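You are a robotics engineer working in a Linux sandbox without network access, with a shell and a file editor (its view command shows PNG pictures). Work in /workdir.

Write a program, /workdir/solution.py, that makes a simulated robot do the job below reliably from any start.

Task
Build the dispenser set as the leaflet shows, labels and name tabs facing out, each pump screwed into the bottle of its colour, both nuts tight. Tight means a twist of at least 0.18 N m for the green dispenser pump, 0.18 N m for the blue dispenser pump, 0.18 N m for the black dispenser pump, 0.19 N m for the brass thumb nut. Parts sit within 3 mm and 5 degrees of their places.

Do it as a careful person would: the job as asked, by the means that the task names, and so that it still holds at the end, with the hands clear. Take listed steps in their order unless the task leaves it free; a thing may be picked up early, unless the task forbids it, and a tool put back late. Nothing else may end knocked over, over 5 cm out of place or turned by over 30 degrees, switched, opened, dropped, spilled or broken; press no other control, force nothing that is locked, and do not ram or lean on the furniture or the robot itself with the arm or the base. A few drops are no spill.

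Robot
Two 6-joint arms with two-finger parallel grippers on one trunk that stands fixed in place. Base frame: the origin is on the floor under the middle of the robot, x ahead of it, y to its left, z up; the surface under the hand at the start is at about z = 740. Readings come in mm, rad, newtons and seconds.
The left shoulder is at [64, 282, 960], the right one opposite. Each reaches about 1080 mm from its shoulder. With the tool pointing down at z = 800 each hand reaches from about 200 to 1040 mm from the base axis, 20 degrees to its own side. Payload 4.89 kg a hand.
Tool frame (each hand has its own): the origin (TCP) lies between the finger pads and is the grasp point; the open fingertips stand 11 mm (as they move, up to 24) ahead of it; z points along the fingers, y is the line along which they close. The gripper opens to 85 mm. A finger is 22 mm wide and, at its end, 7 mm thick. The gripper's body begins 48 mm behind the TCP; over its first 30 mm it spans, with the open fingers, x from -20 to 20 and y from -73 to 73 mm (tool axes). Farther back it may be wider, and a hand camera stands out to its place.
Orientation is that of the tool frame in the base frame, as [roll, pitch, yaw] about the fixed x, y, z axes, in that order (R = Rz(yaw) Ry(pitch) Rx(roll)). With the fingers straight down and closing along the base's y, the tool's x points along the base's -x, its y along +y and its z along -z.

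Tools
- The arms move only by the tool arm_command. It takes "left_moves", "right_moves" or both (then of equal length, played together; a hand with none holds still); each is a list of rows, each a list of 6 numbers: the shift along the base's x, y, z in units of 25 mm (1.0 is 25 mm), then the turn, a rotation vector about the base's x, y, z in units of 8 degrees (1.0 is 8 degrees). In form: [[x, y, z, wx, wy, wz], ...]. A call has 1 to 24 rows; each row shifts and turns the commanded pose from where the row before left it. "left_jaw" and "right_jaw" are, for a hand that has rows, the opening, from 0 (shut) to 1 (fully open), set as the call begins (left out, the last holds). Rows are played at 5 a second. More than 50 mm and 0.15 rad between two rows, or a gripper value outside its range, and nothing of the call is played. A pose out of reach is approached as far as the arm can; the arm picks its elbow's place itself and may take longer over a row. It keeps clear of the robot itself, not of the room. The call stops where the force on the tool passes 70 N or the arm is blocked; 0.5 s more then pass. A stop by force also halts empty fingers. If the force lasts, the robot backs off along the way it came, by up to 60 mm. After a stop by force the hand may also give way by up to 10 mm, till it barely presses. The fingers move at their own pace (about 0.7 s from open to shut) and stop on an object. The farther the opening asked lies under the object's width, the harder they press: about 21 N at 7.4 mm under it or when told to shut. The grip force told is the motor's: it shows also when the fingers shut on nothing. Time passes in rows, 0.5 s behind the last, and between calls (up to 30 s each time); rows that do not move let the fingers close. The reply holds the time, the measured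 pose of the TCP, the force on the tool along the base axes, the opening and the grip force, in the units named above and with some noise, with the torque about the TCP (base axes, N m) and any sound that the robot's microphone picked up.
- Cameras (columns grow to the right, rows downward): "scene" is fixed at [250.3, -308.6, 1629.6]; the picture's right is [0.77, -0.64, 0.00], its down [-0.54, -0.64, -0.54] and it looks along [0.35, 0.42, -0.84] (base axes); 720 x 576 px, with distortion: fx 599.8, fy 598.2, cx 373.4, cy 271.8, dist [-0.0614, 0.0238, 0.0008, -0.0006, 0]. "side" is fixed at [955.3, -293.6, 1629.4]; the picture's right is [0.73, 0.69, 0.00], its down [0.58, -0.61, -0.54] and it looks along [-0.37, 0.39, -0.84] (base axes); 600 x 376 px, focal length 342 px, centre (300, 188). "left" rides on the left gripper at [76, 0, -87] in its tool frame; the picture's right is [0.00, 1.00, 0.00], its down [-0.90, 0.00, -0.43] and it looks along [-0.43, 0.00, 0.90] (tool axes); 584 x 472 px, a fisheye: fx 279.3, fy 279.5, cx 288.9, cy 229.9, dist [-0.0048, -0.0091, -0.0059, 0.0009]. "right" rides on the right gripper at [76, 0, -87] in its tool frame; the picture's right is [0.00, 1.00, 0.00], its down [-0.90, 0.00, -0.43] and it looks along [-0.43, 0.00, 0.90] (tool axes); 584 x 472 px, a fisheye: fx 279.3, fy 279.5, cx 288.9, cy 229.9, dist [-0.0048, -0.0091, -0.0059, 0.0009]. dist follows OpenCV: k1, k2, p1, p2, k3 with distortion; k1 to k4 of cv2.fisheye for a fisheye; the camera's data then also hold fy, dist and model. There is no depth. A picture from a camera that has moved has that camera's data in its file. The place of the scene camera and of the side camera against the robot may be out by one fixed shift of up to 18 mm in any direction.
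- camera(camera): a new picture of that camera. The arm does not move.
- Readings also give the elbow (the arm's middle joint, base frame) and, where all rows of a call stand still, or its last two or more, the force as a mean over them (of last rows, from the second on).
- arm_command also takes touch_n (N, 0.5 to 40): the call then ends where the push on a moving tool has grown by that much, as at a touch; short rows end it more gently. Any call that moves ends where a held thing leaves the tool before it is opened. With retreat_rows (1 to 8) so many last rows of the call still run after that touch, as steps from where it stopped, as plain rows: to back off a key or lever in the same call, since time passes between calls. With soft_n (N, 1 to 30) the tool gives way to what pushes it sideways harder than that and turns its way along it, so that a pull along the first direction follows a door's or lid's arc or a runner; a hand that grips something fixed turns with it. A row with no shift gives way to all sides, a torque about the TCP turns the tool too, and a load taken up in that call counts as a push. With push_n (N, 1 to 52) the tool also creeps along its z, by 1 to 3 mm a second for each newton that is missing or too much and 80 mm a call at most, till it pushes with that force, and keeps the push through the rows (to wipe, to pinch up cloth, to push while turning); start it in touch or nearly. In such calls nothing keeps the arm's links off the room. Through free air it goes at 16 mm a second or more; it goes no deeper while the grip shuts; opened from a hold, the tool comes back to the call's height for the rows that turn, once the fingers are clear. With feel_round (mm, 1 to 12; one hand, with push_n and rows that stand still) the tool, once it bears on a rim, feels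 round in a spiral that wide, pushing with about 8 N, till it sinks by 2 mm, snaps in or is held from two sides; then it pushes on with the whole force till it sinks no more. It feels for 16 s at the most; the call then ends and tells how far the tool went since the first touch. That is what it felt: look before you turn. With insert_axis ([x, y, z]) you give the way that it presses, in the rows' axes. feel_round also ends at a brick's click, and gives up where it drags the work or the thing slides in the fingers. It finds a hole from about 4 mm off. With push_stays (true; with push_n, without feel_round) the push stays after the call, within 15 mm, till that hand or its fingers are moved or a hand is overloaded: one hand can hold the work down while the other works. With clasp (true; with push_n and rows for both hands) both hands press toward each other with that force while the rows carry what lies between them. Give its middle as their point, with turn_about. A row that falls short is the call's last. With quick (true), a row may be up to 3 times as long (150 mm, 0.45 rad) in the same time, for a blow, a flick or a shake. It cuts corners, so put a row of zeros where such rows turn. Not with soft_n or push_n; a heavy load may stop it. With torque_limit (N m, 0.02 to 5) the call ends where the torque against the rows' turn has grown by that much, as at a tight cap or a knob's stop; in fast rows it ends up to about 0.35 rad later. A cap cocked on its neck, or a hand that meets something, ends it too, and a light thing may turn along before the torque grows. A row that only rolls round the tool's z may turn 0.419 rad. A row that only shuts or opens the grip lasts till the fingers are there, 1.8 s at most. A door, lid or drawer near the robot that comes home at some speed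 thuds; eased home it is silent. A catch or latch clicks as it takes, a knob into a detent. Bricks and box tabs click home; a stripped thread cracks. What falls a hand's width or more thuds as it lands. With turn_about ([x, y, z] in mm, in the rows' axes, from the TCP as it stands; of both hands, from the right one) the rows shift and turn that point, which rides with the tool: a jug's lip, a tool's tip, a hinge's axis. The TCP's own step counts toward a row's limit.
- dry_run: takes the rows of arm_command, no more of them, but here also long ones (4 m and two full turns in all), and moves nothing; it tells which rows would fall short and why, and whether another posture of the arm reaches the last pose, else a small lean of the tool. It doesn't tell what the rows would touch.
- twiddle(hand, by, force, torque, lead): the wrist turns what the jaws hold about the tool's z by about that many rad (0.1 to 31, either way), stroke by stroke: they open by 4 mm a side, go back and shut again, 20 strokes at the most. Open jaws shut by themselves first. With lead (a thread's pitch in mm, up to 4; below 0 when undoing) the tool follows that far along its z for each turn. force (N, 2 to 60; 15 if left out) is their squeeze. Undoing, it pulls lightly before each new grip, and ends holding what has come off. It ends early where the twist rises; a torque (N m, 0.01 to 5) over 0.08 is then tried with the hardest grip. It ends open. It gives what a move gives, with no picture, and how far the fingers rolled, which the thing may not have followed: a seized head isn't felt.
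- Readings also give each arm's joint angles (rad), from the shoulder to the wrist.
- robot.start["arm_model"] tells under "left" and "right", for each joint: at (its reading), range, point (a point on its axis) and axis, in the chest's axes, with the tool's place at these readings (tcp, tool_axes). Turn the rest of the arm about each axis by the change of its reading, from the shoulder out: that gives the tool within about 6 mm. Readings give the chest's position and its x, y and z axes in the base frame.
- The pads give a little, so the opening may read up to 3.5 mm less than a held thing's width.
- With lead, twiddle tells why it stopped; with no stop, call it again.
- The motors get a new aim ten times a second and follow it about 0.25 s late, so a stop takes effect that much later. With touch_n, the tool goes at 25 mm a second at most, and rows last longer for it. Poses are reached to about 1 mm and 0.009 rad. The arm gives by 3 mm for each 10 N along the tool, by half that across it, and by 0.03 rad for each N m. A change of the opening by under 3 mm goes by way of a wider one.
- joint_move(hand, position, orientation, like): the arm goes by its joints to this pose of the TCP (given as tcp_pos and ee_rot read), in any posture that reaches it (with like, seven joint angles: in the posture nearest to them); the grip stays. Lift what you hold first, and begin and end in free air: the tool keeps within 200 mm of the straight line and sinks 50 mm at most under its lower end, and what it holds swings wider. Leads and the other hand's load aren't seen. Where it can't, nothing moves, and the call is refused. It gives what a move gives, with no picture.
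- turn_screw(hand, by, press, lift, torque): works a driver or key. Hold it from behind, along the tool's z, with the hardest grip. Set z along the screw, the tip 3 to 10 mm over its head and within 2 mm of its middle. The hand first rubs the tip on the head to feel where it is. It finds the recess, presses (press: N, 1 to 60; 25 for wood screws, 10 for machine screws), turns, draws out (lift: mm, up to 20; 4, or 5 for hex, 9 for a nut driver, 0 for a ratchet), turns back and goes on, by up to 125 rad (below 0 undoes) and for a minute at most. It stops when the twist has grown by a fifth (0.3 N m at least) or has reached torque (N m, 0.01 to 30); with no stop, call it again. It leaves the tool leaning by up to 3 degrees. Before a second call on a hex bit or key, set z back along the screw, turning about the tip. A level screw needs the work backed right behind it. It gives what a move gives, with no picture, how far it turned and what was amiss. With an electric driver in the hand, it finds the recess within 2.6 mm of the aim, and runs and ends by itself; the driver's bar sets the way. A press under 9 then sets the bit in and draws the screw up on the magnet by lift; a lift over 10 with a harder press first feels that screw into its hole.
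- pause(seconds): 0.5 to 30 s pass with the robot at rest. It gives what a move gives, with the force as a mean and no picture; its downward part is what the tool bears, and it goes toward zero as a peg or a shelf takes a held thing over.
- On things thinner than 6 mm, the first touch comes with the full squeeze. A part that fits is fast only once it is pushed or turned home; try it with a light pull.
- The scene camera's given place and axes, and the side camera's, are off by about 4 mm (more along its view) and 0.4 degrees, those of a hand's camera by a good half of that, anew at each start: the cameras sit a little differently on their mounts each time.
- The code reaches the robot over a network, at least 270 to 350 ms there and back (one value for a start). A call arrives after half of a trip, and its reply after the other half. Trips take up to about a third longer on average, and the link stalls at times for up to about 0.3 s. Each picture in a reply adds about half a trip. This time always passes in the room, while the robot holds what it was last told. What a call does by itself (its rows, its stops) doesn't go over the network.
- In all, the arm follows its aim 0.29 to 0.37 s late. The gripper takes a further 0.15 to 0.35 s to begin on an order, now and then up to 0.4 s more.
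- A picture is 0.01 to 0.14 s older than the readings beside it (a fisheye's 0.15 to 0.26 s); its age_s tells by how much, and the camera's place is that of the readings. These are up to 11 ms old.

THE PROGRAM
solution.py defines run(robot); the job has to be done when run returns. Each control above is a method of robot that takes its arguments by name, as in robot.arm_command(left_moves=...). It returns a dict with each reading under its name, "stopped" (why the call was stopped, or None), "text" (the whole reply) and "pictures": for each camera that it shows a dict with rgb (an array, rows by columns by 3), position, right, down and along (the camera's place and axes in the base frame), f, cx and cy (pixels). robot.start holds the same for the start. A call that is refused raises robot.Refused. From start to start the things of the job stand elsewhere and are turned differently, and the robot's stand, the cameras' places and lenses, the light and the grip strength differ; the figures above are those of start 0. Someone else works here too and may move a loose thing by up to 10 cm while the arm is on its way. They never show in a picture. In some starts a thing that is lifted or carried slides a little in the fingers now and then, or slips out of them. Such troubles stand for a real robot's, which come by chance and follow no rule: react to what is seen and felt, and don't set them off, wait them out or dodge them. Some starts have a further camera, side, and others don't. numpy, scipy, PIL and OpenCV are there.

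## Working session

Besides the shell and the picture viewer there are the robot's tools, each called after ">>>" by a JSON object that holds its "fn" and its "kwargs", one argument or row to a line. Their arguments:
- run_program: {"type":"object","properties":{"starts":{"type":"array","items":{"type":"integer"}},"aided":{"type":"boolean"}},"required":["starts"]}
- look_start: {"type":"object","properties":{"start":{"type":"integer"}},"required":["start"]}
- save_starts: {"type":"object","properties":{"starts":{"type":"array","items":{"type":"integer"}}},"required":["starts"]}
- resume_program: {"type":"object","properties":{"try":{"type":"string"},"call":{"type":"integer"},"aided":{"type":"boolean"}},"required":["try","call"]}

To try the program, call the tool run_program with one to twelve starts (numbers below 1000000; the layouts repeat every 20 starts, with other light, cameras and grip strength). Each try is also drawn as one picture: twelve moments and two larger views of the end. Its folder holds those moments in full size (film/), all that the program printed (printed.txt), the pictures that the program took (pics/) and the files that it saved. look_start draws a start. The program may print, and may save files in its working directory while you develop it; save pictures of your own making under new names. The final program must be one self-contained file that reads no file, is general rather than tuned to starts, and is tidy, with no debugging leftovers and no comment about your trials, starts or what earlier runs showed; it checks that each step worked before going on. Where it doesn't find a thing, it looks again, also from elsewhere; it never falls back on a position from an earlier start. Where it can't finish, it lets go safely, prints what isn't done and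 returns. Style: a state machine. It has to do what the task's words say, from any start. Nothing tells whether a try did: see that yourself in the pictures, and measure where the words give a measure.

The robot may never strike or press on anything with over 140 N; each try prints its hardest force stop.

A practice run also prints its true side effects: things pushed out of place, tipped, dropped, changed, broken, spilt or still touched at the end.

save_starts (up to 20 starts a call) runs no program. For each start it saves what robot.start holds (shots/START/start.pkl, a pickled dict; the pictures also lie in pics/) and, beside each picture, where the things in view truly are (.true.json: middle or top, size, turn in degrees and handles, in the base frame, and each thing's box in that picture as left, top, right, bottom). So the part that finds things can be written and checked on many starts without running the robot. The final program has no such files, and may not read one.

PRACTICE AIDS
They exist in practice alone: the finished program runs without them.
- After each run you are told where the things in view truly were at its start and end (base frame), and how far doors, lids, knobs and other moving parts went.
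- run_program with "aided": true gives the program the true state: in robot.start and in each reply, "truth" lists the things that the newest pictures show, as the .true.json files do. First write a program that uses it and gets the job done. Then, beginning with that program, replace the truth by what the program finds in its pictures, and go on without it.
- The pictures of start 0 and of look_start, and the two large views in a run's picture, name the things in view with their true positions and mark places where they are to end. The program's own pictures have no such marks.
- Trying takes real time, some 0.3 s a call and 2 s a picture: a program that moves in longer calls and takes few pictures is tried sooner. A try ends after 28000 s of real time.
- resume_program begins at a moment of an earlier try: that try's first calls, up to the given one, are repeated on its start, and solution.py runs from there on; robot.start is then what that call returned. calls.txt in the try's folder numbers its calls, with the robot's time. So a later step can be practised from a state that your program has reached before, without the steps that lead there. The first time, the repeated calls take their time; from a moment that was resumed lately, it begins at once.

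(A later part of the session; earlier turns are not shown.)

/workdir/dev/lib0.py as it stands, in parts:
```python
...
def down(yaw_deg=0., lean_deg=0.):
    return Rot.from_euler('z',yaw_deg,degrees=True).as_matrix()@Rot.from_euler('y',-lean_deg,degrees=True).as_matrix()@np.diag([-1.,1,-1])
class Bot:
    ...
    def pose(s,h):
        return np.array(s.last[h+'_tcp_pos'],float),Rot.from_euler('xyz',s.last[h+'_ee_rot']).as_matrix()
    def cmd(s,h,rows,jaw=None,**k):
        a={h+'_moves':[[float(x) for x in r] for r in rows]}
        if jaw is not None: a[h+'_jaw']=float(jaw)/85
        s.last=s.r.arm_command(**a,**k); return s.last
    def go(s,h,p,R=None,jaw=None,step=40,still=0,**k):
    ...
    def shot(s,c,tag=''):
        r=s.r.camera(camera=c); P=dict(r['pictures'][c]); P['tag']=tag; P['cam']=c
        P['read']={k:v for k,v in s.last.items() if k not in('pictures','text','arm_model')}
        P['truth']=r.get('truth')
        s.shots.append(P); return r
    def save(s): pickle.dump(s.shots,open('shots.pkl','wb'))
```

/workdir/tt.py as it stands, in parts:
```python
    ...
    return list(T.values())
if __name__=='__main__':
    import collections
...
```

```bash
cd /workdir; cat > dev/vw.py <<'E'
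import pickle,cv2,numpy as np,sys
def load(run): return pickle.load(open(f'/workdir/runs/{run}/shots.pkl','rb'))
def mont(ims,cols=3,out='/workdir/v/a.png',labels=None,scale=1):
    ims=[cv2.resize(np.ascontiguousarray(i[...,::-1]) if i.ndim==3 else cv2.cvtColor(i,cv2.COLOR_GRAY2BGR),None,fx=scale,fy=scale,interpolation=cv2.INTER_CUBIC if scale>=1 else cv2.INTER_AREA) for i in ims]
    H=max(i.shape[0] for i in ims); W=max(i.shape[1] for i in ims)
    rows=(len(ims)+cols-1)//cols
    M=np.zeros((rows*H,min(cols,len(ims))*W,3),np.uint8)
    for k,i in enumerate(ims):
        cv2.putText(i,str(labels[k] if labels else k),(4,16),0,.55,(0,255,255),1)
        M[k//cols*H:k//cols*H+i.shape[0],k%cols*W:k%cols*W+i.shape[1]]=i
    cv2.imwrite(out,M)
if __name__=='__main__':
    S=load(sys.argv[1]); idx=[int(x) for x in sys.argv[2].split(',')]
    mont([S[i]['rgb'] for i in idx],int(sys.argv[3]) if len(sys.argv)>3 else 3,labels=[f"{i} {S[i].get('tag','')}" for i in idx],out='/workdir/v/'+(sys.argv[4] if len(sys.argv)>4 else 'a')+'.png')
E
python3 dev/vw.py 003_start6 0,1,2,4,5,7,8,9,12 3 a; python3 dev/vw.py 003_start6 13,14,15,16,17,18,20,22,26 3 b; grep "^\['stopped" runs/003_start6/printed.txt
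```

```text
['stopped', 'text', 'time_s', 'left_tcp_pos', 'left_ee_rot', 'left_wrist_force', 'left_ft_torque', 'left_width', 'left_grip_force', 'left_joint angles', 'left_elbow', 'right_tcp_pos', 'right_ee_rot', 'right_wrist_force', 'right_ft_torque', 'right_width', 'right_grip_force', 'right_joint angles', 'right_elbow', "left joints allow a turn about the tool's z of", 'chest position', 'chest axes', 'truth', 'pictures'] [] 0.9112048149108887
```

View /workdir/v/a.png

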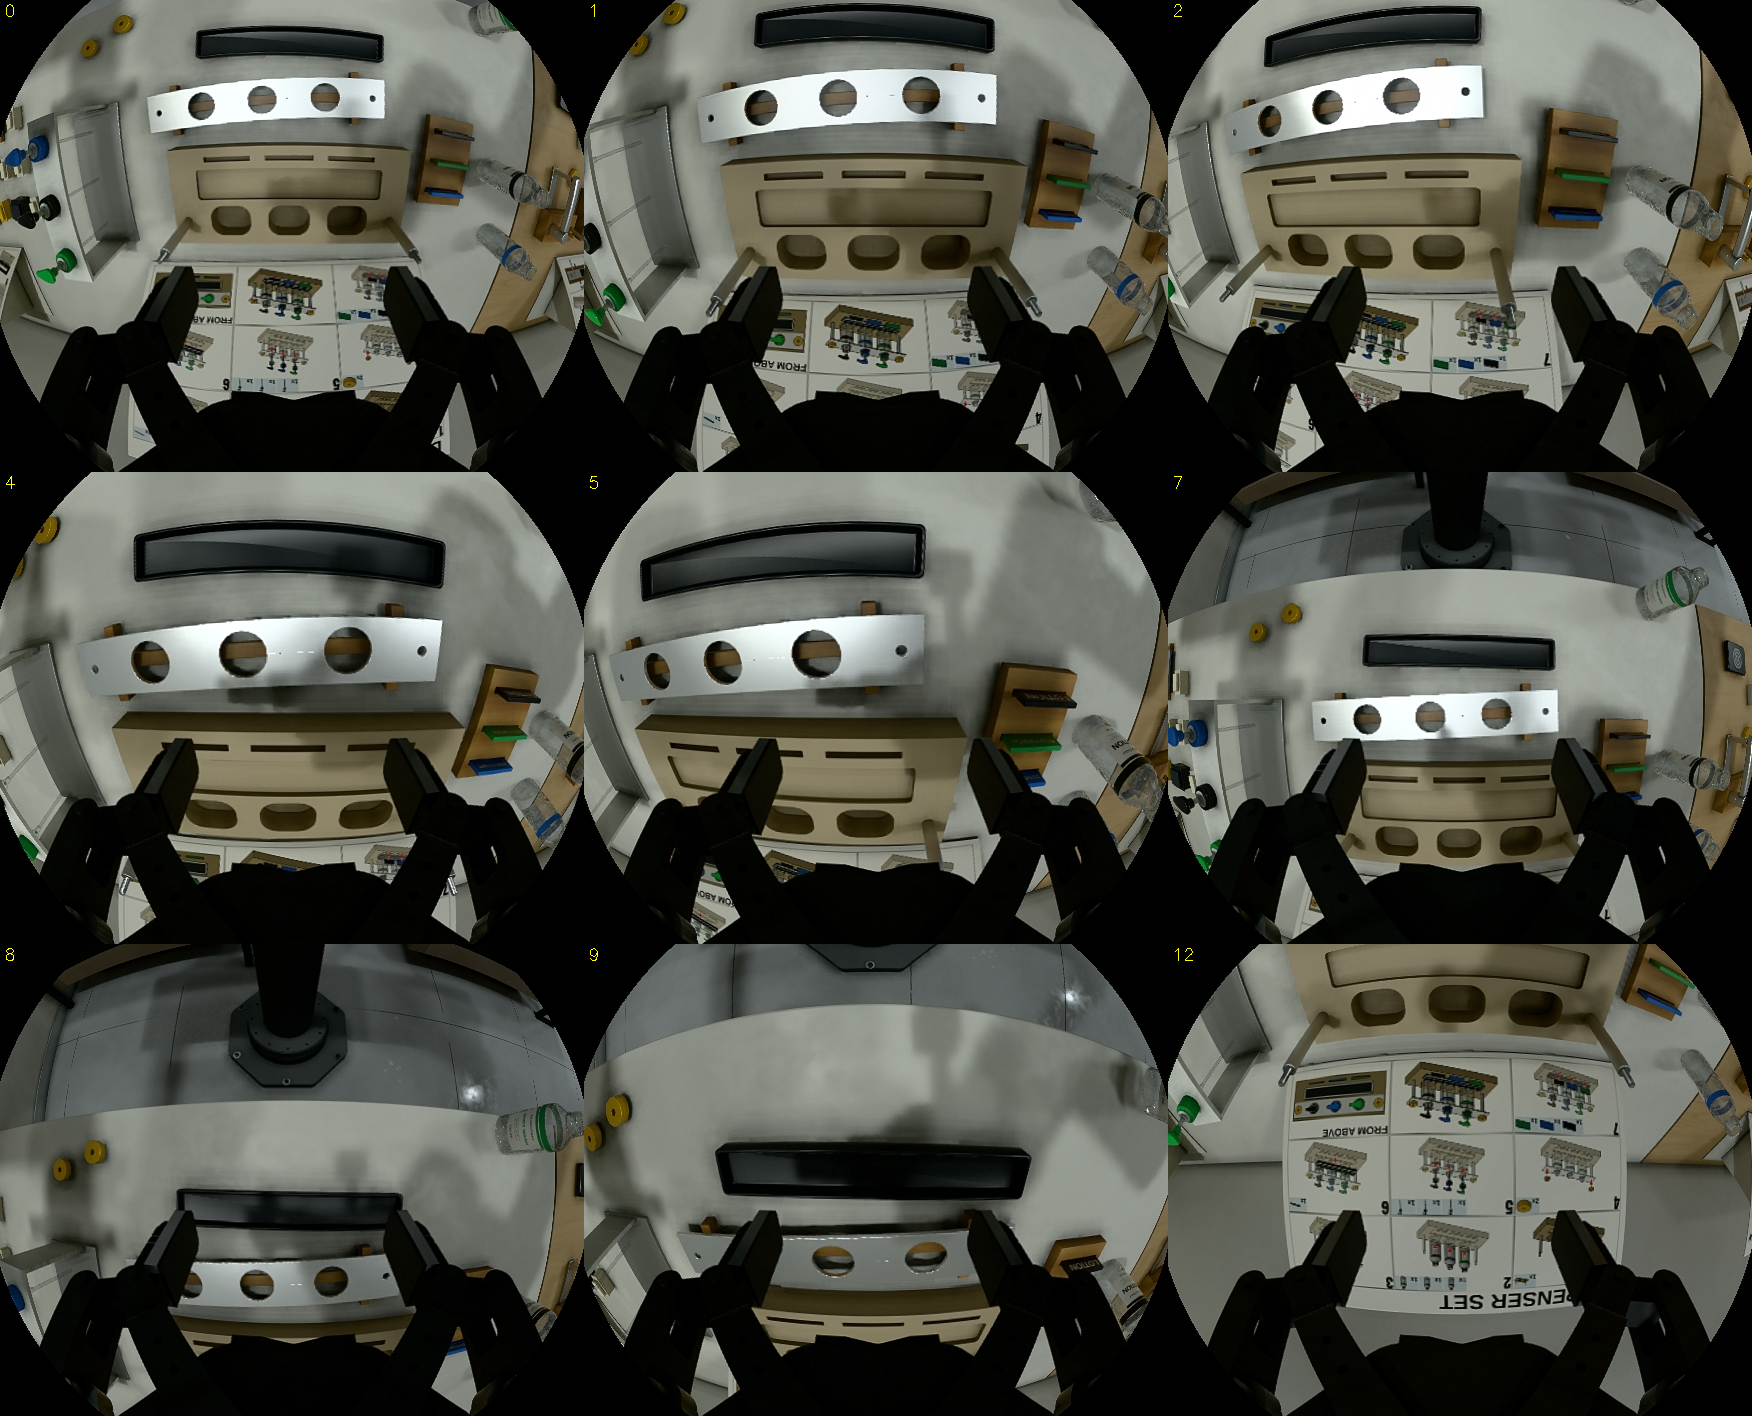

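View /workdir/v/b.png

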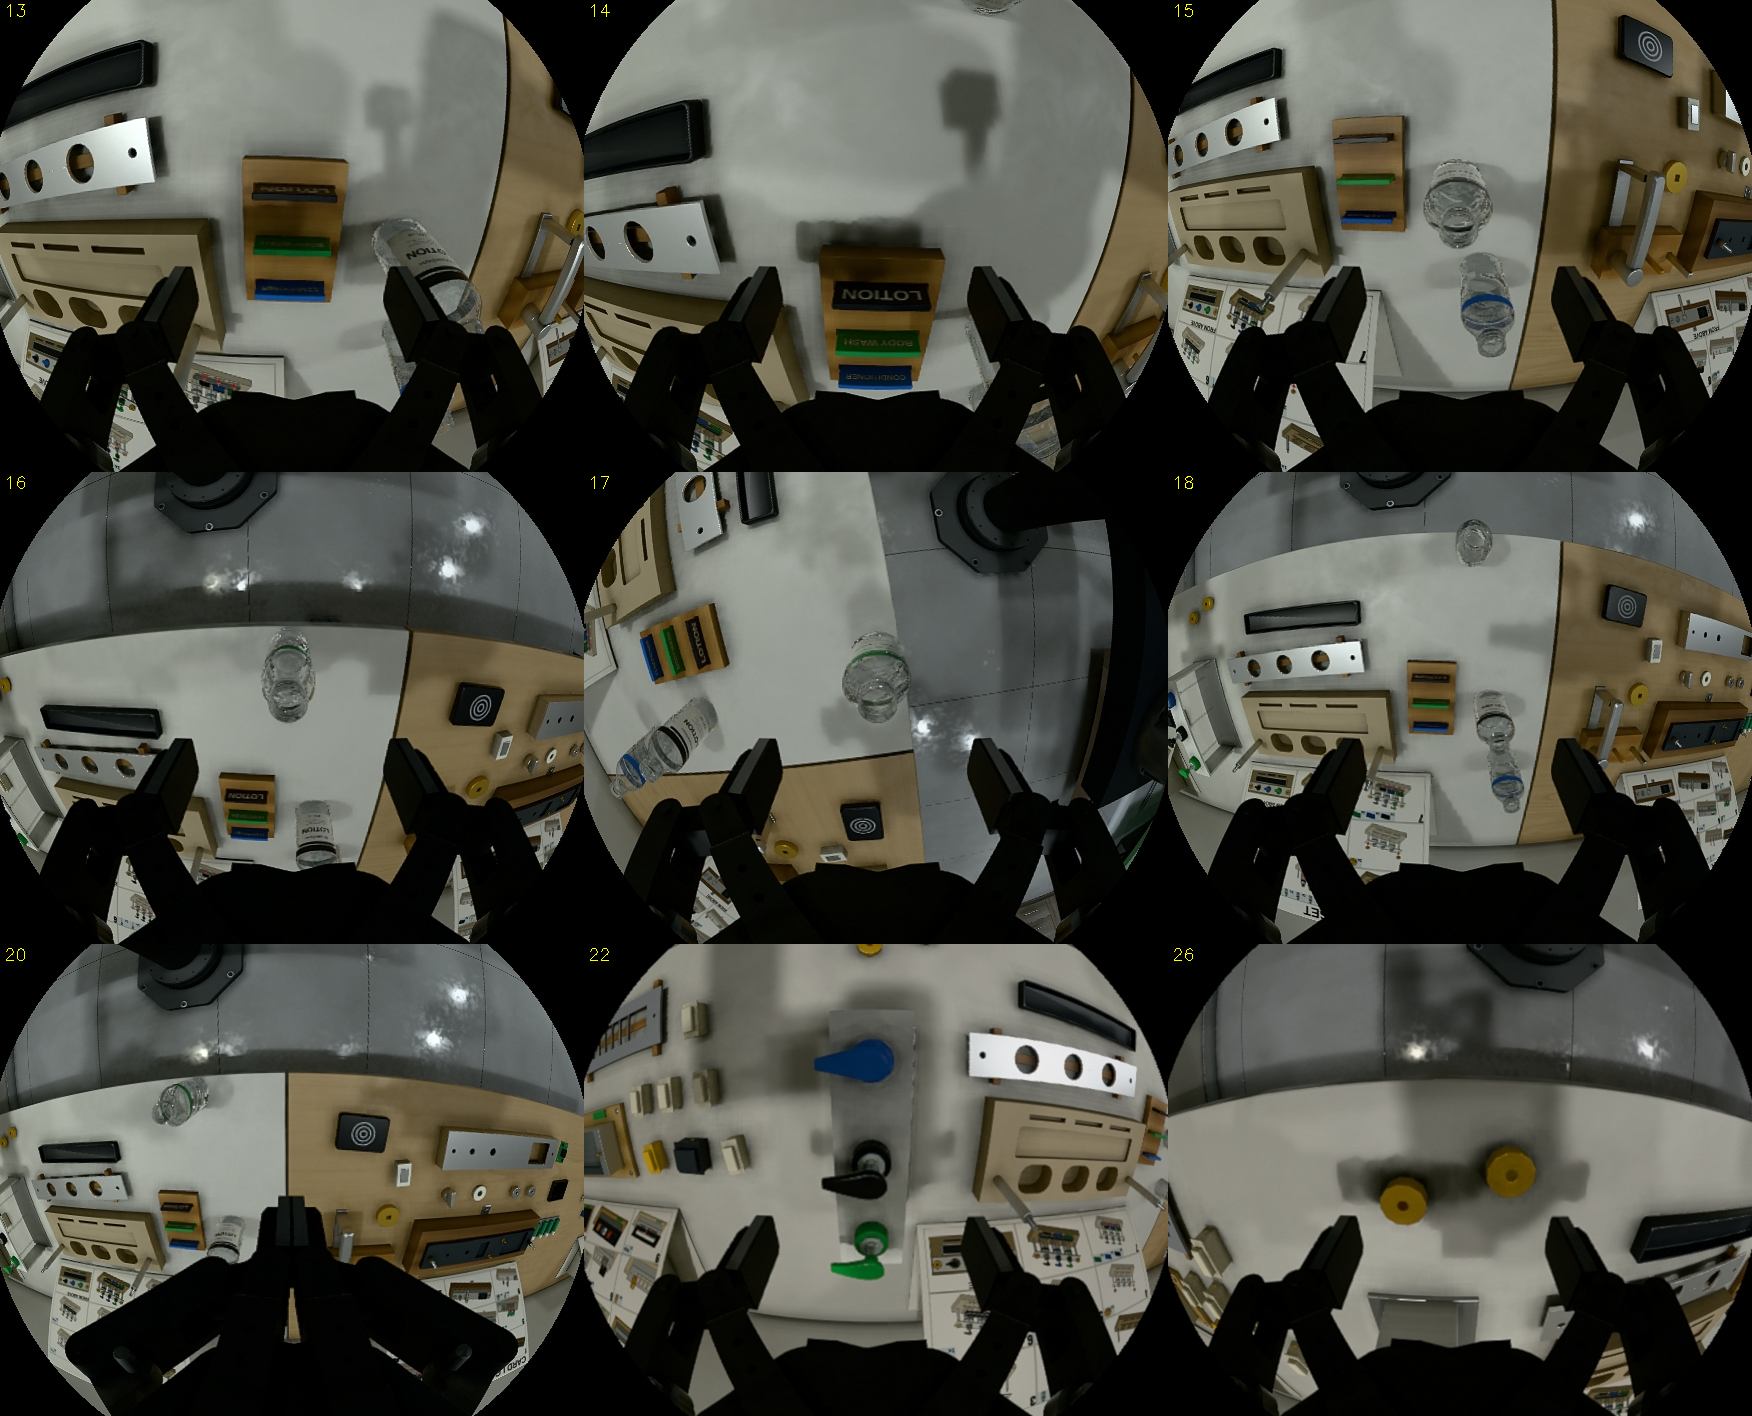

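```bash
cd /workdir; cat > dev/cam.py <<'E'
import numpy as np, cv2
from scipy.spatial.transform import Rotation as Rot
class View:
    def __init__(s,P,fix=None):
        s.P=P; s.rgb=P['rgb']; s.p0=np.array(P['position'],float)
        R=np.array([P['right'],P['down'],P['along']],float).T
        u,_,vt=np.linalg.svd(R); s.R0=u@vt
        s.K=[P['f'],P.get('fy',P['f']),P['cx'],P['cy']]; s.d=np.array(P.get('dist',[0]*5),float); s.fish=P.get('model')=='fisheye'
        s.set(np.zeros(6) if fix is None else fix)
    def set(s,fix):
        s.p=s.p0+s.R0@fix[:3]; s.R=s.R0@Rot.from_rotvec(np.radians(fix[3:6])).as_matrix()
    def proj(s,X):
        c=(np.asarray(X,float)-s.p)@s.R; x,y,z=c[...,0],c[...,1],c[...,2]; d=s.d
        if s.fish:
            r=np.hypot(x,y)+1e-12; t=np.arctan2(r,z); t2=t*t
            k=t*(1+t2*(d[0]+t2*(d[1]+t2*(d[2]+t2*d[3]))))/r
            k=np.where(t>1.35,1e3,k)
            u,v=x*k,y*k
        else:
            x=x/z;y=y/z;r2=x*x+y*y;k=1+r2*(d[0]+r2*(d[1]+r2*d[4]))
            u=x*k+2*d[2]*x*y+d[3]*(r2+2*x*x); v=y*k+d[2]*(r2+2*y*y)+2*d[3]*x*y
        return np.stack([s.K[0]*u+s.K[2],s.K[1]*v+s.K[3]],-1)
    def ray(s,uv):
        uv=np.asarray(uv,float); u=(uv[...,0]-s.K[2])/s.K[0]; v=(uv[...,1]-s.K[3])/s.K[1]; d=s.d
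        r=np.hypot(u,v)+1e-12; t=r.copy()
        for _ in range(12):
            t2=t*t; t=r/(1+t2*(d[0]+t2*(d[1]+t2*(d[2]+t2*d[3]))))
        return np.stack([u/r*np.sin(t),v/r*np.sin(t),np.cos(t)],-1)@s.R.T
    def plane(s,o,a,b,w,h,res,img=None):
        i,j=np.meshgrid((np.arange(int(w/res))*res-w/2),(np.arange(int(h/res))*res-h/2))
        X=np.array(o,float)+i[...,None]*np.array(a,float)+j[...,None]*np.array(b,float)
        uv=s.proj(X).astype(np.float32)
        return cv2.remap(s.rgb if img is None else img,uv[...,0],uv[...,1],cv2.INTER_CUBIC)
def grid(im,w,h,res,step=10,gain=1.0,o=(0,0),sg=(1,1)):
    im=np.clip(im*gain,0,255).astype(np.uint8).copy()
    for x in range(-int(w/2)//step*step,int(w/2)+1,step):
        px=int(round((x+w/2)/res)); cv2.putText(im,str(int(o[0]+sg[0]*x)),(px-8,im.shape[0]-3),0,.3,(255,255,0),1)
        for y in range(-int(h/2)//step*step,int(h/2)+1,step):
            py=int(round((y+h/2)/res)); cv2.drawMarker(im,(px,py),(255,0,0),cv2.MARKER_CROSS,4,1)
    for y in range(-int(h/2)//step*step,int(h/2)+1,step):
        py=int(round((y+h/2)/res)); cv2.putText(im,str(int(o[1]+sg[1]*y)),(1,py+3),0,.3,(255,255,0),1)
    return im
E
cat > dev/ba.py <<'E'
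import sys; sys.path.insert(0,'/workdir/dev')
from cam import *; from vw import *
from scipy.optimize import least_squares
S=load('003_start6')
for P in S[:3]+S[22:24]:
    h=P['cam']; R=Rot.from_euler('xyz',P['read'][h+'_ee_rot']).as_matrix(); v=View(P)
    print(R.T@(v.p0-P['read'][h+'_tcp_pos']),(R.T@v.R0).round(4).T.tolist())
sift=cv2.SIFT_create(3000,contrastThreshold=0.02)
V=[View(P) for P in S[:29]]
F=[]
for v in V:
    g=cv2.cvtColor(v.rgb,cv2.COLOR_RGB2GRAY); m=cv2.erode((cv2.blur(g,(15,15))>35).astype(np.uint8),np.ones((15,15)))
    k,d=sift.detectAndCompute(g,m); F.append((np.array([x.pt for x in k])-0.25,d))
M=[]
def res(i,j,a,b):
    ra,rb=V[i].ray(a),V[j].ray(b); t=V[j].p-V[i].p; t/=np.linalg.norm(t)
    na=np.cross(t,ra); nb=np.cross(t,rb)
    return (na*rb).sum(1)/np.sqrt((na**2).sum(1)+(nb**2).sum(1))*279
for i in range(len(V)):
    for j in range(i):
        if np.linalg.norm(V[i].p-V[j].p)<20: continue
        m=cv2.BFMatcher().knnMatch(F[i][1],F[j][1],k=2); m=[x[0] for x in m if x[0].distance<.6*x[1].distance]
        if len(m)<8: continue
        a=F[i][0][[x.queryIdx for x in m]]; b=F[j][0][[x.trainIdx for x in m]]
        k=(abs(res(i,j,a,b))<5)&(np.linalg.norm(a-b,axis=1)>3)
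        if k.sum()>8: M.append((i,j,a[k],b[k]))
print(len(M),sum(len(m[2]) for m in M))
def f(x):
    for v in V:
        v.set(x[:6] if v.P['cam']=='left' else x[6:12])
        if len(x)>12: v.K=[279.3+x[12],279.5+x[13],288.9+x[14],229.9+x[15]]
    return np.concatenate([res(*m) for m in M])
print(np.median(abs(f(np.zeros(12)))))
for n in (12,16):
    r=least_squares(f,np.zeros(n),loss='cauchy',f_scale=.3); print(r.x.round(2),np.median(abs(r.fun)))
E
python3 dev/ba.py
```

```text
[ 75.77356094   0.36895553 -86.74814888] [[-0.001, 1.0, 0.0015], [-0.9015, -0.0003, -0.4327], [-0.4327, -0.0017, 0.9015]]
[ 75.80011592  -0.23372469 -86.90010242] [[-0.0007, 1.0, 0.0007], [-0.9023, -0.0004, -0.4311], [-0.4311, -0.0009, 0.9023]]
[ 75.50011594  -0.40732799 -86.69946123] [[-0.0009, 1.0, -0.0015], [-0.9022, -0.0014, -0.4312], [-0.4312, 0.001, 0.9022]]
[ 75.172607     1.39309519 -86.65066903] [[-0.0009, 1.0, -0.0006], [-0.9014, -0.001, -0.4329], [-0.4329, 0.0002, 0.9014]]
[ 7.67263278e+01  6.29973227e-02 -8.70002107e+01] [[0.0003, 1.0, -0.0011], [-0.9024, -0.0003, -0.4308], [-0.4308, 0.0011, 0.9024]]
81 2126
0.7189141454622242
[-0.88  2.42  2.21 -0.26  0.16 -0.1   2.14  0.38  0.63  0.1  -0.08 -0.28] 0.19953953533126725
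[-0.79  2.36  2.22 -0.19  0.22 -0.11  2.21  0.37  0.65  0.16 -0.01 -0.3
  0.18 -0.05  0.33 -0.22] 0.196741203583509
```

```bash
cd /workdir; cat > dev/t.py <<'E'
import sys; sys.path.insert(0,'/workdir/dev')
from cam import *; from vw import *
S=load('003_start6')
FX={'left':np.array([-0.88,2.42,2.21,-0.26,0.16,-0.1]),'right':np.array([2.14,0.38,0.63,0.1,-0.08,-0.28])}
V=[View(P,FX[P['cam']]) for P in S[:29]]
if __name__=='__main__':
  ims=[]
  for i in (1,7,10):
    ims.append(grid(V[i].plane([750,0,770],[0,-1,0],[-1,0,0],360,160,.3),360,160,.3,gain=1.5,o=(0,750),sg=(-1,-1)))
  mont(ims,1)
E
python3 dev/t.py
```

```text
(no output)
```

View /workdir/v/a.png

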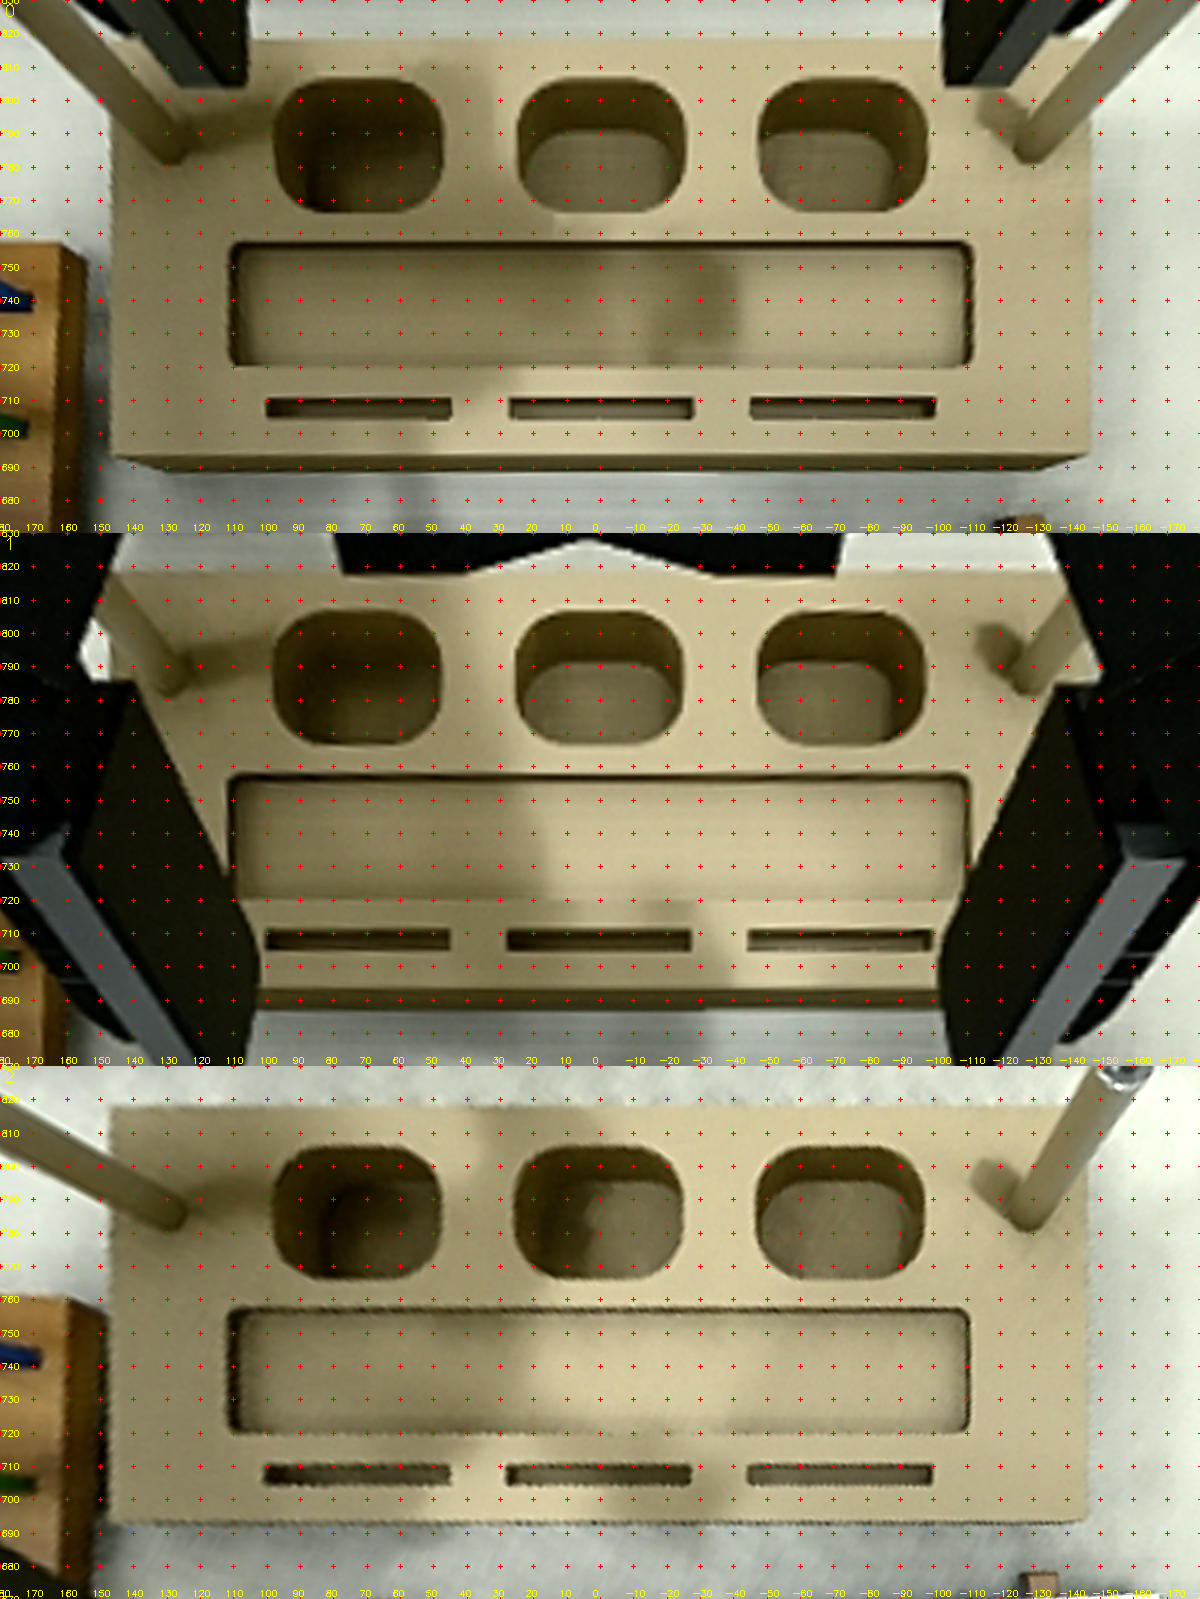

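```bash
cd /workdir; cat > dev/t2.py <<'E'
from t import *
def g(i,o,a,b,w,h,res,oo,sg,gain=1.4): return grid(V[i].plane(o,a,b,w,h,res),w,h,res,gain=gain,o=oo,sg=sg)
a=np.radians(3)
top=g(4,[641,-31,758],[np.sin(a),-np.cos(a),0],[-np.cos(a),-np.sin(a),0],320,80,.25,(0,0),(-1,-1),1.0)
tr=g(4,[568,1,756],[-0.0175,-1,0],[-1,0.0175,0],320,60,.25,(0,0),(-1,-1),1.8)
row=np.hstack([g(12,[786.5,128,820],[0,-1,0],[0,0,-1],40,180,.25,(0,80),(-1,-1)),
 g(2,[786.5,128,820],[0,-1,0],[0,0,-1],40,180,.25,(0,80),(-1,-1)),
 g(8,[485,267,820],[1,0,0],[0,0,-1],80,180,.25,(0,80),(-1,-1)),
 g(17,[712,301,820],[0,-1,0],[0,0,-1],80,180,.25,(0,80),(-1,-1)),
 g(3,[725,-275,820],[1,0,0],[0,0,-1],80,180,.25,(0,80),(-1,-1))])
cv2.imwrite('/workdir/v/a.png',np.vstack([top,tr,row])[...,::-1])
E
cd dev; python3 t2.py
```

```text
(no output)
```

View /workdir/v/a.png

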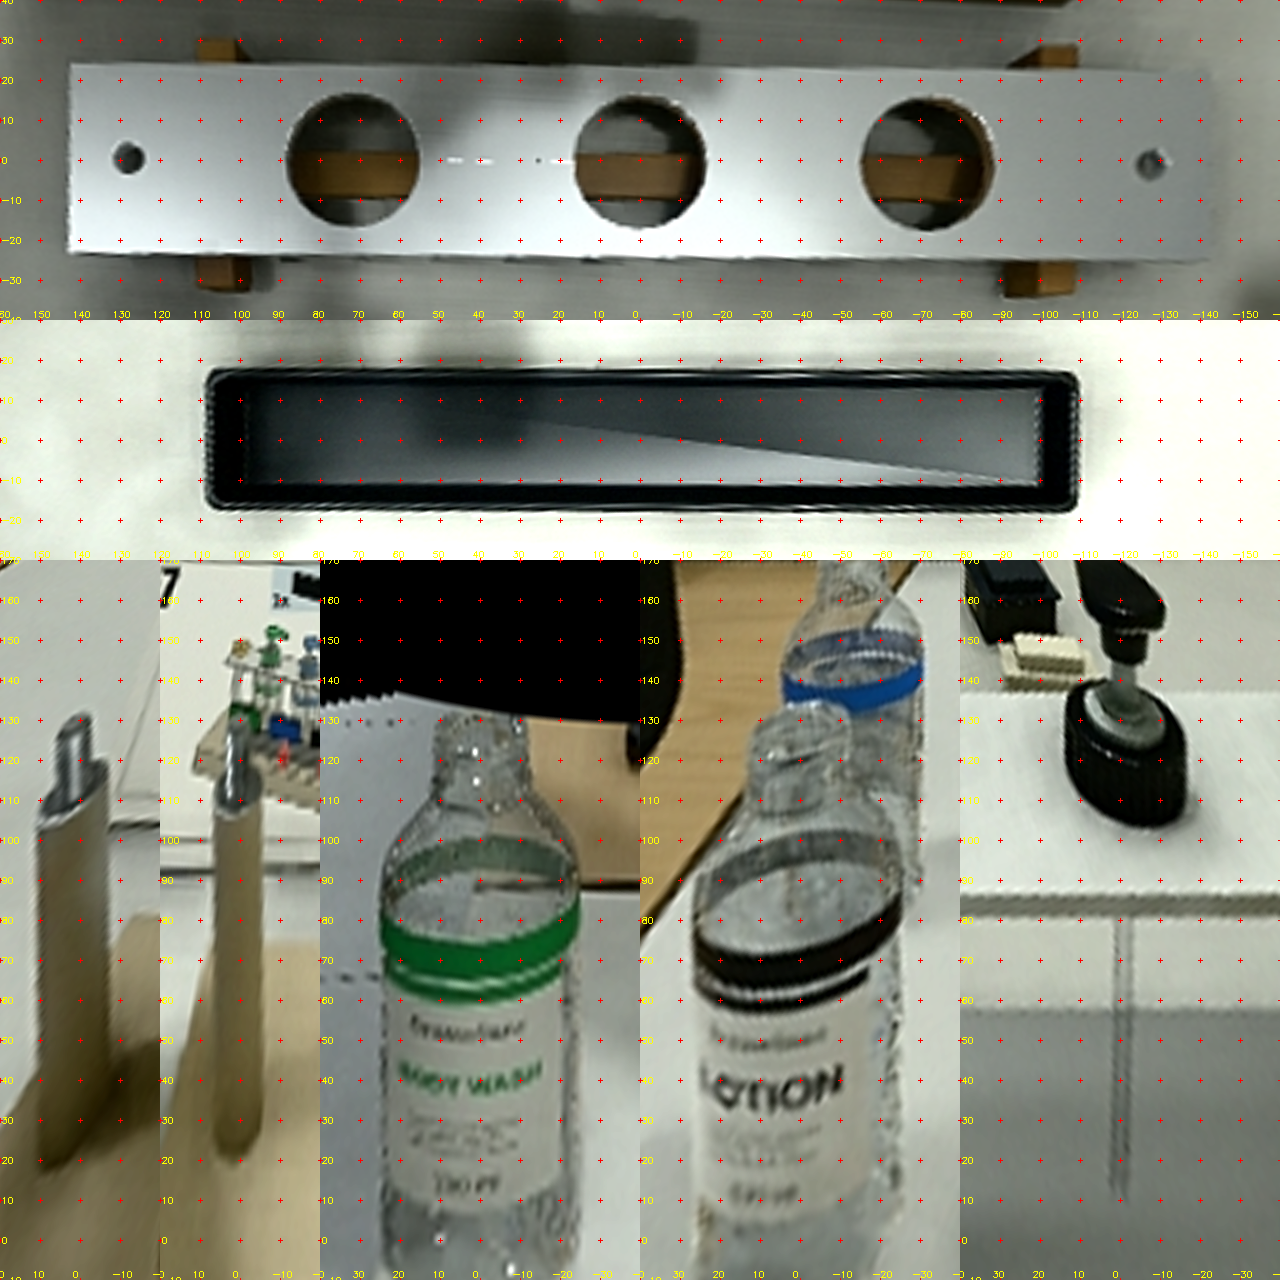

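```bash
cd /workdir; cat > dev/e2.py <<'E'
def run(robot):
    b=Bot(robot); h='left'; L=[]
    cp,cR=b.pose(h); rng=np.random.default_rng(0)
    def mv(d,w=(0,0,0),n=1,still=0,jaw=None,show=False,**k):
        nonlocal cp,cR
        d=np.array(d,float); w=np.array(w,float); t=time.time()
        r=b.cmd(h,[list(d/n/25)+list(w/n/8)]*n+[[0]*6]*still,jaw,**k)
        cp=cp+d; cR=Rot.from_rotvec(np.radians(w)).as_matrix()@cR
        p,R=b.pose(h); 
        b.last=r2=robot.pause(seconds=0.5); p2,R2=b.pose(h)
        L.append((cp.copy(),cR.copy(),p,R,p2,R2,r2[h+'_joint angles']))
        print(d.round(1),w.round(1),n,'e',(p-cp).round(1),(p2-cp).round(1),np.degrees(Rot.from_matrix(R2@cR.T).as_rotvec()).round(2),r['time_s'],round(time.time()-t,1))
        if show: print('   ',p,p2,r['stopped'],r[h+'_wrist_force'],r[h+'_width'],{k:v for k,v in r.items() if k not in robot.start},{k:v for k,v in r2.items() if k not in robot.start})
    mv([-40,0,-180],n=6)
    for i in range(5): mv([0,0,-5])
    for i in range(8): mv([0,.5,0])
    for i in range(8): mv([0,-.5,0])
    for i in range(6): mv([.7,0,0])
    for i in range(6): mv([-.7,0,0])
    for i in range(25): mv(rng.normal(0,4,3),rng.normal(0,.7,3))
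    mv(np.array([545,185,790])-cp,np.degrees(Rot.from_matrix(down()@cR.T).as_rotvec()),n=2,jaw=60)
    for jaw in (60,38,28,0):
        mv([0,0,0],jaw=jaw,still=4,show=True)
        mv([0,0,-40],n=20,touch_n=3,show=True)
        cp=b.pose(h)[0]
        mv([0,0,0],show=True)
        mv([0,0,-1],show=True)
        mv([0,0,-1],show=True)
        mv([0,0,790-cp[2]],n=2,show=True)
    pickle.dump((L,robot.start['arm_model']),open('L.pkl','wb'))
    b.go('left',[560,150,1000],down(),still=3)
    Rr=Rot.from_euler('x',64.5,degrees=True).as_matrix()@down(90)
    b.go('right',[560,-150,1100],Rr,still=3); b.shot('right')
    b.go('left',[560,150,1000],down(90),still=3); b.shot('right')
    b.go('left',[560,150,1000],down(90),still=6,jaw=38); b.shot('right'); b.shot('left')
    b.go('left',[560,150,1000],down(90),still=6,jaw=85); b.shot('right')
    b.save()
E
cat dev/lib0.py dev/e2.py > solution.py
```

```text
(no output)
```

>>> {"fn": "run_program", "kwargs": {
  "starts": [6]
}}

```text
start 6: the program ran to its end; ended at 245 s after 178 calls; force stops 0; side effects: none; picture: runs/004_start6/film.png
truly, at the start (base frame, mm): body wash bottle middle [485.0, 267.0, 804.0], turned -1.0 degrees; green name tab middle [707.0, 212.0, 759.0], turned -92.0 degrees; conditioner bottle middle [818.0, 329.0, 804.0], turned 86.0 degrees; blue name tab middle [747.0, 210.0, 759.0], turned -92.0 degrees; lotion bottle middle [712.0, 301.0, 804.0], turned -90.0 degrees; black name tab middle [667.0, 213.0, 759.0], turned -92.0 degrees; locking bar middle [641.0, -31.0, 756.0], turned -87.0 degrees; drip trough middle [568.0, 1.0, 748.0], turned -91.0 degrees; green dispenser pump middle [795.0, -275.0, 811.0], turned -90.0 degrees; blue dispenser pump middle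 [655.0, -275.0, 811.0], turned -90.0 degrees; black dispenser pump middle [725.0, -275.0, 811.0], turned -90.0 degrees; brass thumb nut middle [527.0, -278.0, 747.0], turned 128.0 degrees; brass thumb nut middle [508.0, -219.0, 747.0], turned 134.0 degrees; blue dispenser pump head middle [655.0, -280.0, 896.0], slid to -0.0 (shut 0.0, open 11.0); black dispenser pump head middle [725.0, -280.0, 896.0], slid to -0.0 (shut 0.0, open 11.0); green dispenser pump head middle [795.0, -280.0, 896.0], slid to -0.0 (shut 0.0, open 11.0)
truly, at the end (base frame, mm): body wash bottle middle [485.0, 267.0, 804.0], turned -1.0 degrees; green name tab middle [707.0, 212.0, 759.0], turned -92.0 degrees; conditioner bottle middle [818.0, 329.0, 804.0], turned 86.0 degrees; blue name tab middle [747.0, 210.0, 759.0], turned -92.0 degrees; lotion bottle middle [712.0, 301.0, 804.0], turned -90.0 degrees; black name tab middle [667.0, 213.0, 759.0], turned -92.0 degrees; locking bar middle [641.0, -31.0, 756.0], turned -87.0 degrees; drip trough middle [568.0, 1.0, 748.0], turned -91.0 degrees; green dispenser pump middle [795.0, -275.0, 811.0], turned -90.0 degrees; blue dispenser pump middle [655.0, -275.0, 811.0], turned -90.0 degrees; black dispenser pump middle [725.0, -275.0, 811.0], turned -90.0 degrees; brass thumb nut middle [527.0, -278.0, 747.0], turned 128.0 degrees; brass thumb nut middle [508.0, -219.0, 747.0], turned 134.0 degrees; blue dispenser pump head middle [655.0, -280.0, 896.0], slid to -0.0 (shut 0.0, open 11.0); black dispenser pump head middle [725.0, -280.0, 896.0], slid to -0.0 (shut 0.0, open 11.0); tab block middle [707.0, 212.0, 747.0], turned -92.0 degrees
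truly, parts that move: blue dispenser pump head slides from 0 (shut) to 11 (open) mm: -0 at the start, -0 to -0 on the way, -0 at the end; black dispenser pump head slides from 0 (shut) to 11 (open) mm: -0 at the start, -0 to -0 on the way, -0 at the end; green dispenser pump head slides from 0 (shut) to 11 (open) mm: -0 at the start, -0 to -0 on the way, -0 at the end
ht_mean force': [-0.15, -0.28, 0.17]}
[  0.   0. -40.] [0. 0. 0.] 20 e [-0.7  0.  13.7] [-0.7  0.  13.7] [-0.03  0.11 -0.09] 214.8 2.6
    [544.2 184.9 763.7] [544.2 184.9 763.7] stopped in row 15 (left hand): the force on the tool changed by as much as was asked; the commanded pose now lies on the row's line, as far along as the tool got [-0.1, -0.7, 0.8] 0.0 {"left joints allow a turn about the tool's z of": [3.142, -2.793], 'stopped in row 15 (left hand)': "the force on the tool changed by as much as was asked; the commanded pose now lies on the row's line, as far along as the tool got"} {'left_mean force': [-0.28, -0.12, -0.12], 'right_mean force': [0.08, 0.08, 0.04]}
[0. 0. 0.] [0. 0. 0.] 1 e [0. 0. 0.] [0. 0. 0.] [-0.03  0.11 -0.09] 217.2 1.2
    [544.2 184.9 763.7] [544.2 184.9 763.7] None [0.7, 0.5, -0.8] 0.0 {'left_mean force': [0.21, 0.08, 0.06], 'right_mean force': [-0.08, 0.2, 0.4], "left joints allow a turn about the tool's z of": [3.142, -2.793]} {'left_mean force': [0.0, 0.01, 0.01], 'right_mean force': [0.19, 0.13, 0.35]}
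[ 0.  0. -1.] [0. 0. 0.] 1 e [0. 0. 1.] [0. 0. 1.] [-0.03  0.   -0.09] 219.7 1.4
    [544.2 184.9 763.7] [544.2 184.9 763.7] None [-1.0, 0.4, 2.9] 0.0 {"left joints allow a turn about the tool's z of": [3.142, -2.793]} {'left_mean force': [-0.81, 0.18, 3.0], 'right_mean force': [-0.15, -0.19, 0.1]}
[ 0.  0. -1.] [0. 0. 0.] 1 e [0.1 0.1 1.9] [0.1 0.1 1.9] [-0.09  0.11 -0.09] 222.2 1.7
    [544.3 185.  763.6] [544.3 185.  763.6] None [-4.2, -1.3, 5.5] 0.0 {"left joints allow a turn about the tool's z of": [3.142, -2.793]} {'left_mean force': [-2.93, -1.2, 5.5], 'right_mean force': [0.08, 0.04, 0.11]}
[ 0.   0.  28.3] [0. 0. 0.] 2 e [ 0.9  0.6 -0.6] [ 1.1  0.5 -0.5] [-0.03  0.11 -0.09] 224.8 1.3
    [545.1 185.5 789.4] [545.3 185.4 789.5] None [0.1, -0.9, 0.2] 0.0 {"left joints allow a turn about the tool's z of": [3.142, -2.793]} {'left_mean force': [0.31, 0.11, -0.19], 'right_mean force': [0.1, -0.07, -0.09]}
go left [ 560  150 1000] err [-1.2 -1.5  0.3] [-0.03  0.11 -0.09] t 228.9 w 0.0 F [0.7, 0.2, 0.0] g 28.9
go right [ 560 -150 1100] err [ 0.2 -0.7  1. ] [ 0.19 -0.16  0.05] t 233.2 w 85.1 F [0.0, 0.5, 0.1] g 0.1
go left [ 560  150 1000] err [2.  0.9 0.5] [0.29 0.09 0.1 ] t 237.7 w 0.0 F [0.8, -0.1, -0.3] g 28.6
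go left [ 560  150 1000] err [-0.6  0.3 -0.6] [-0.11 -0.21 -0.01] t 240.6 w 38.0 F [0.0, 0.6, 0.2] g 0.0
go left [ 560  150 1000] err [-0.3 -0.7  0.7] [-0.   -0.09 -0.01] t 243.9 w 84.9 F [-0.2, 0.4, -0.4] g 0.1
```

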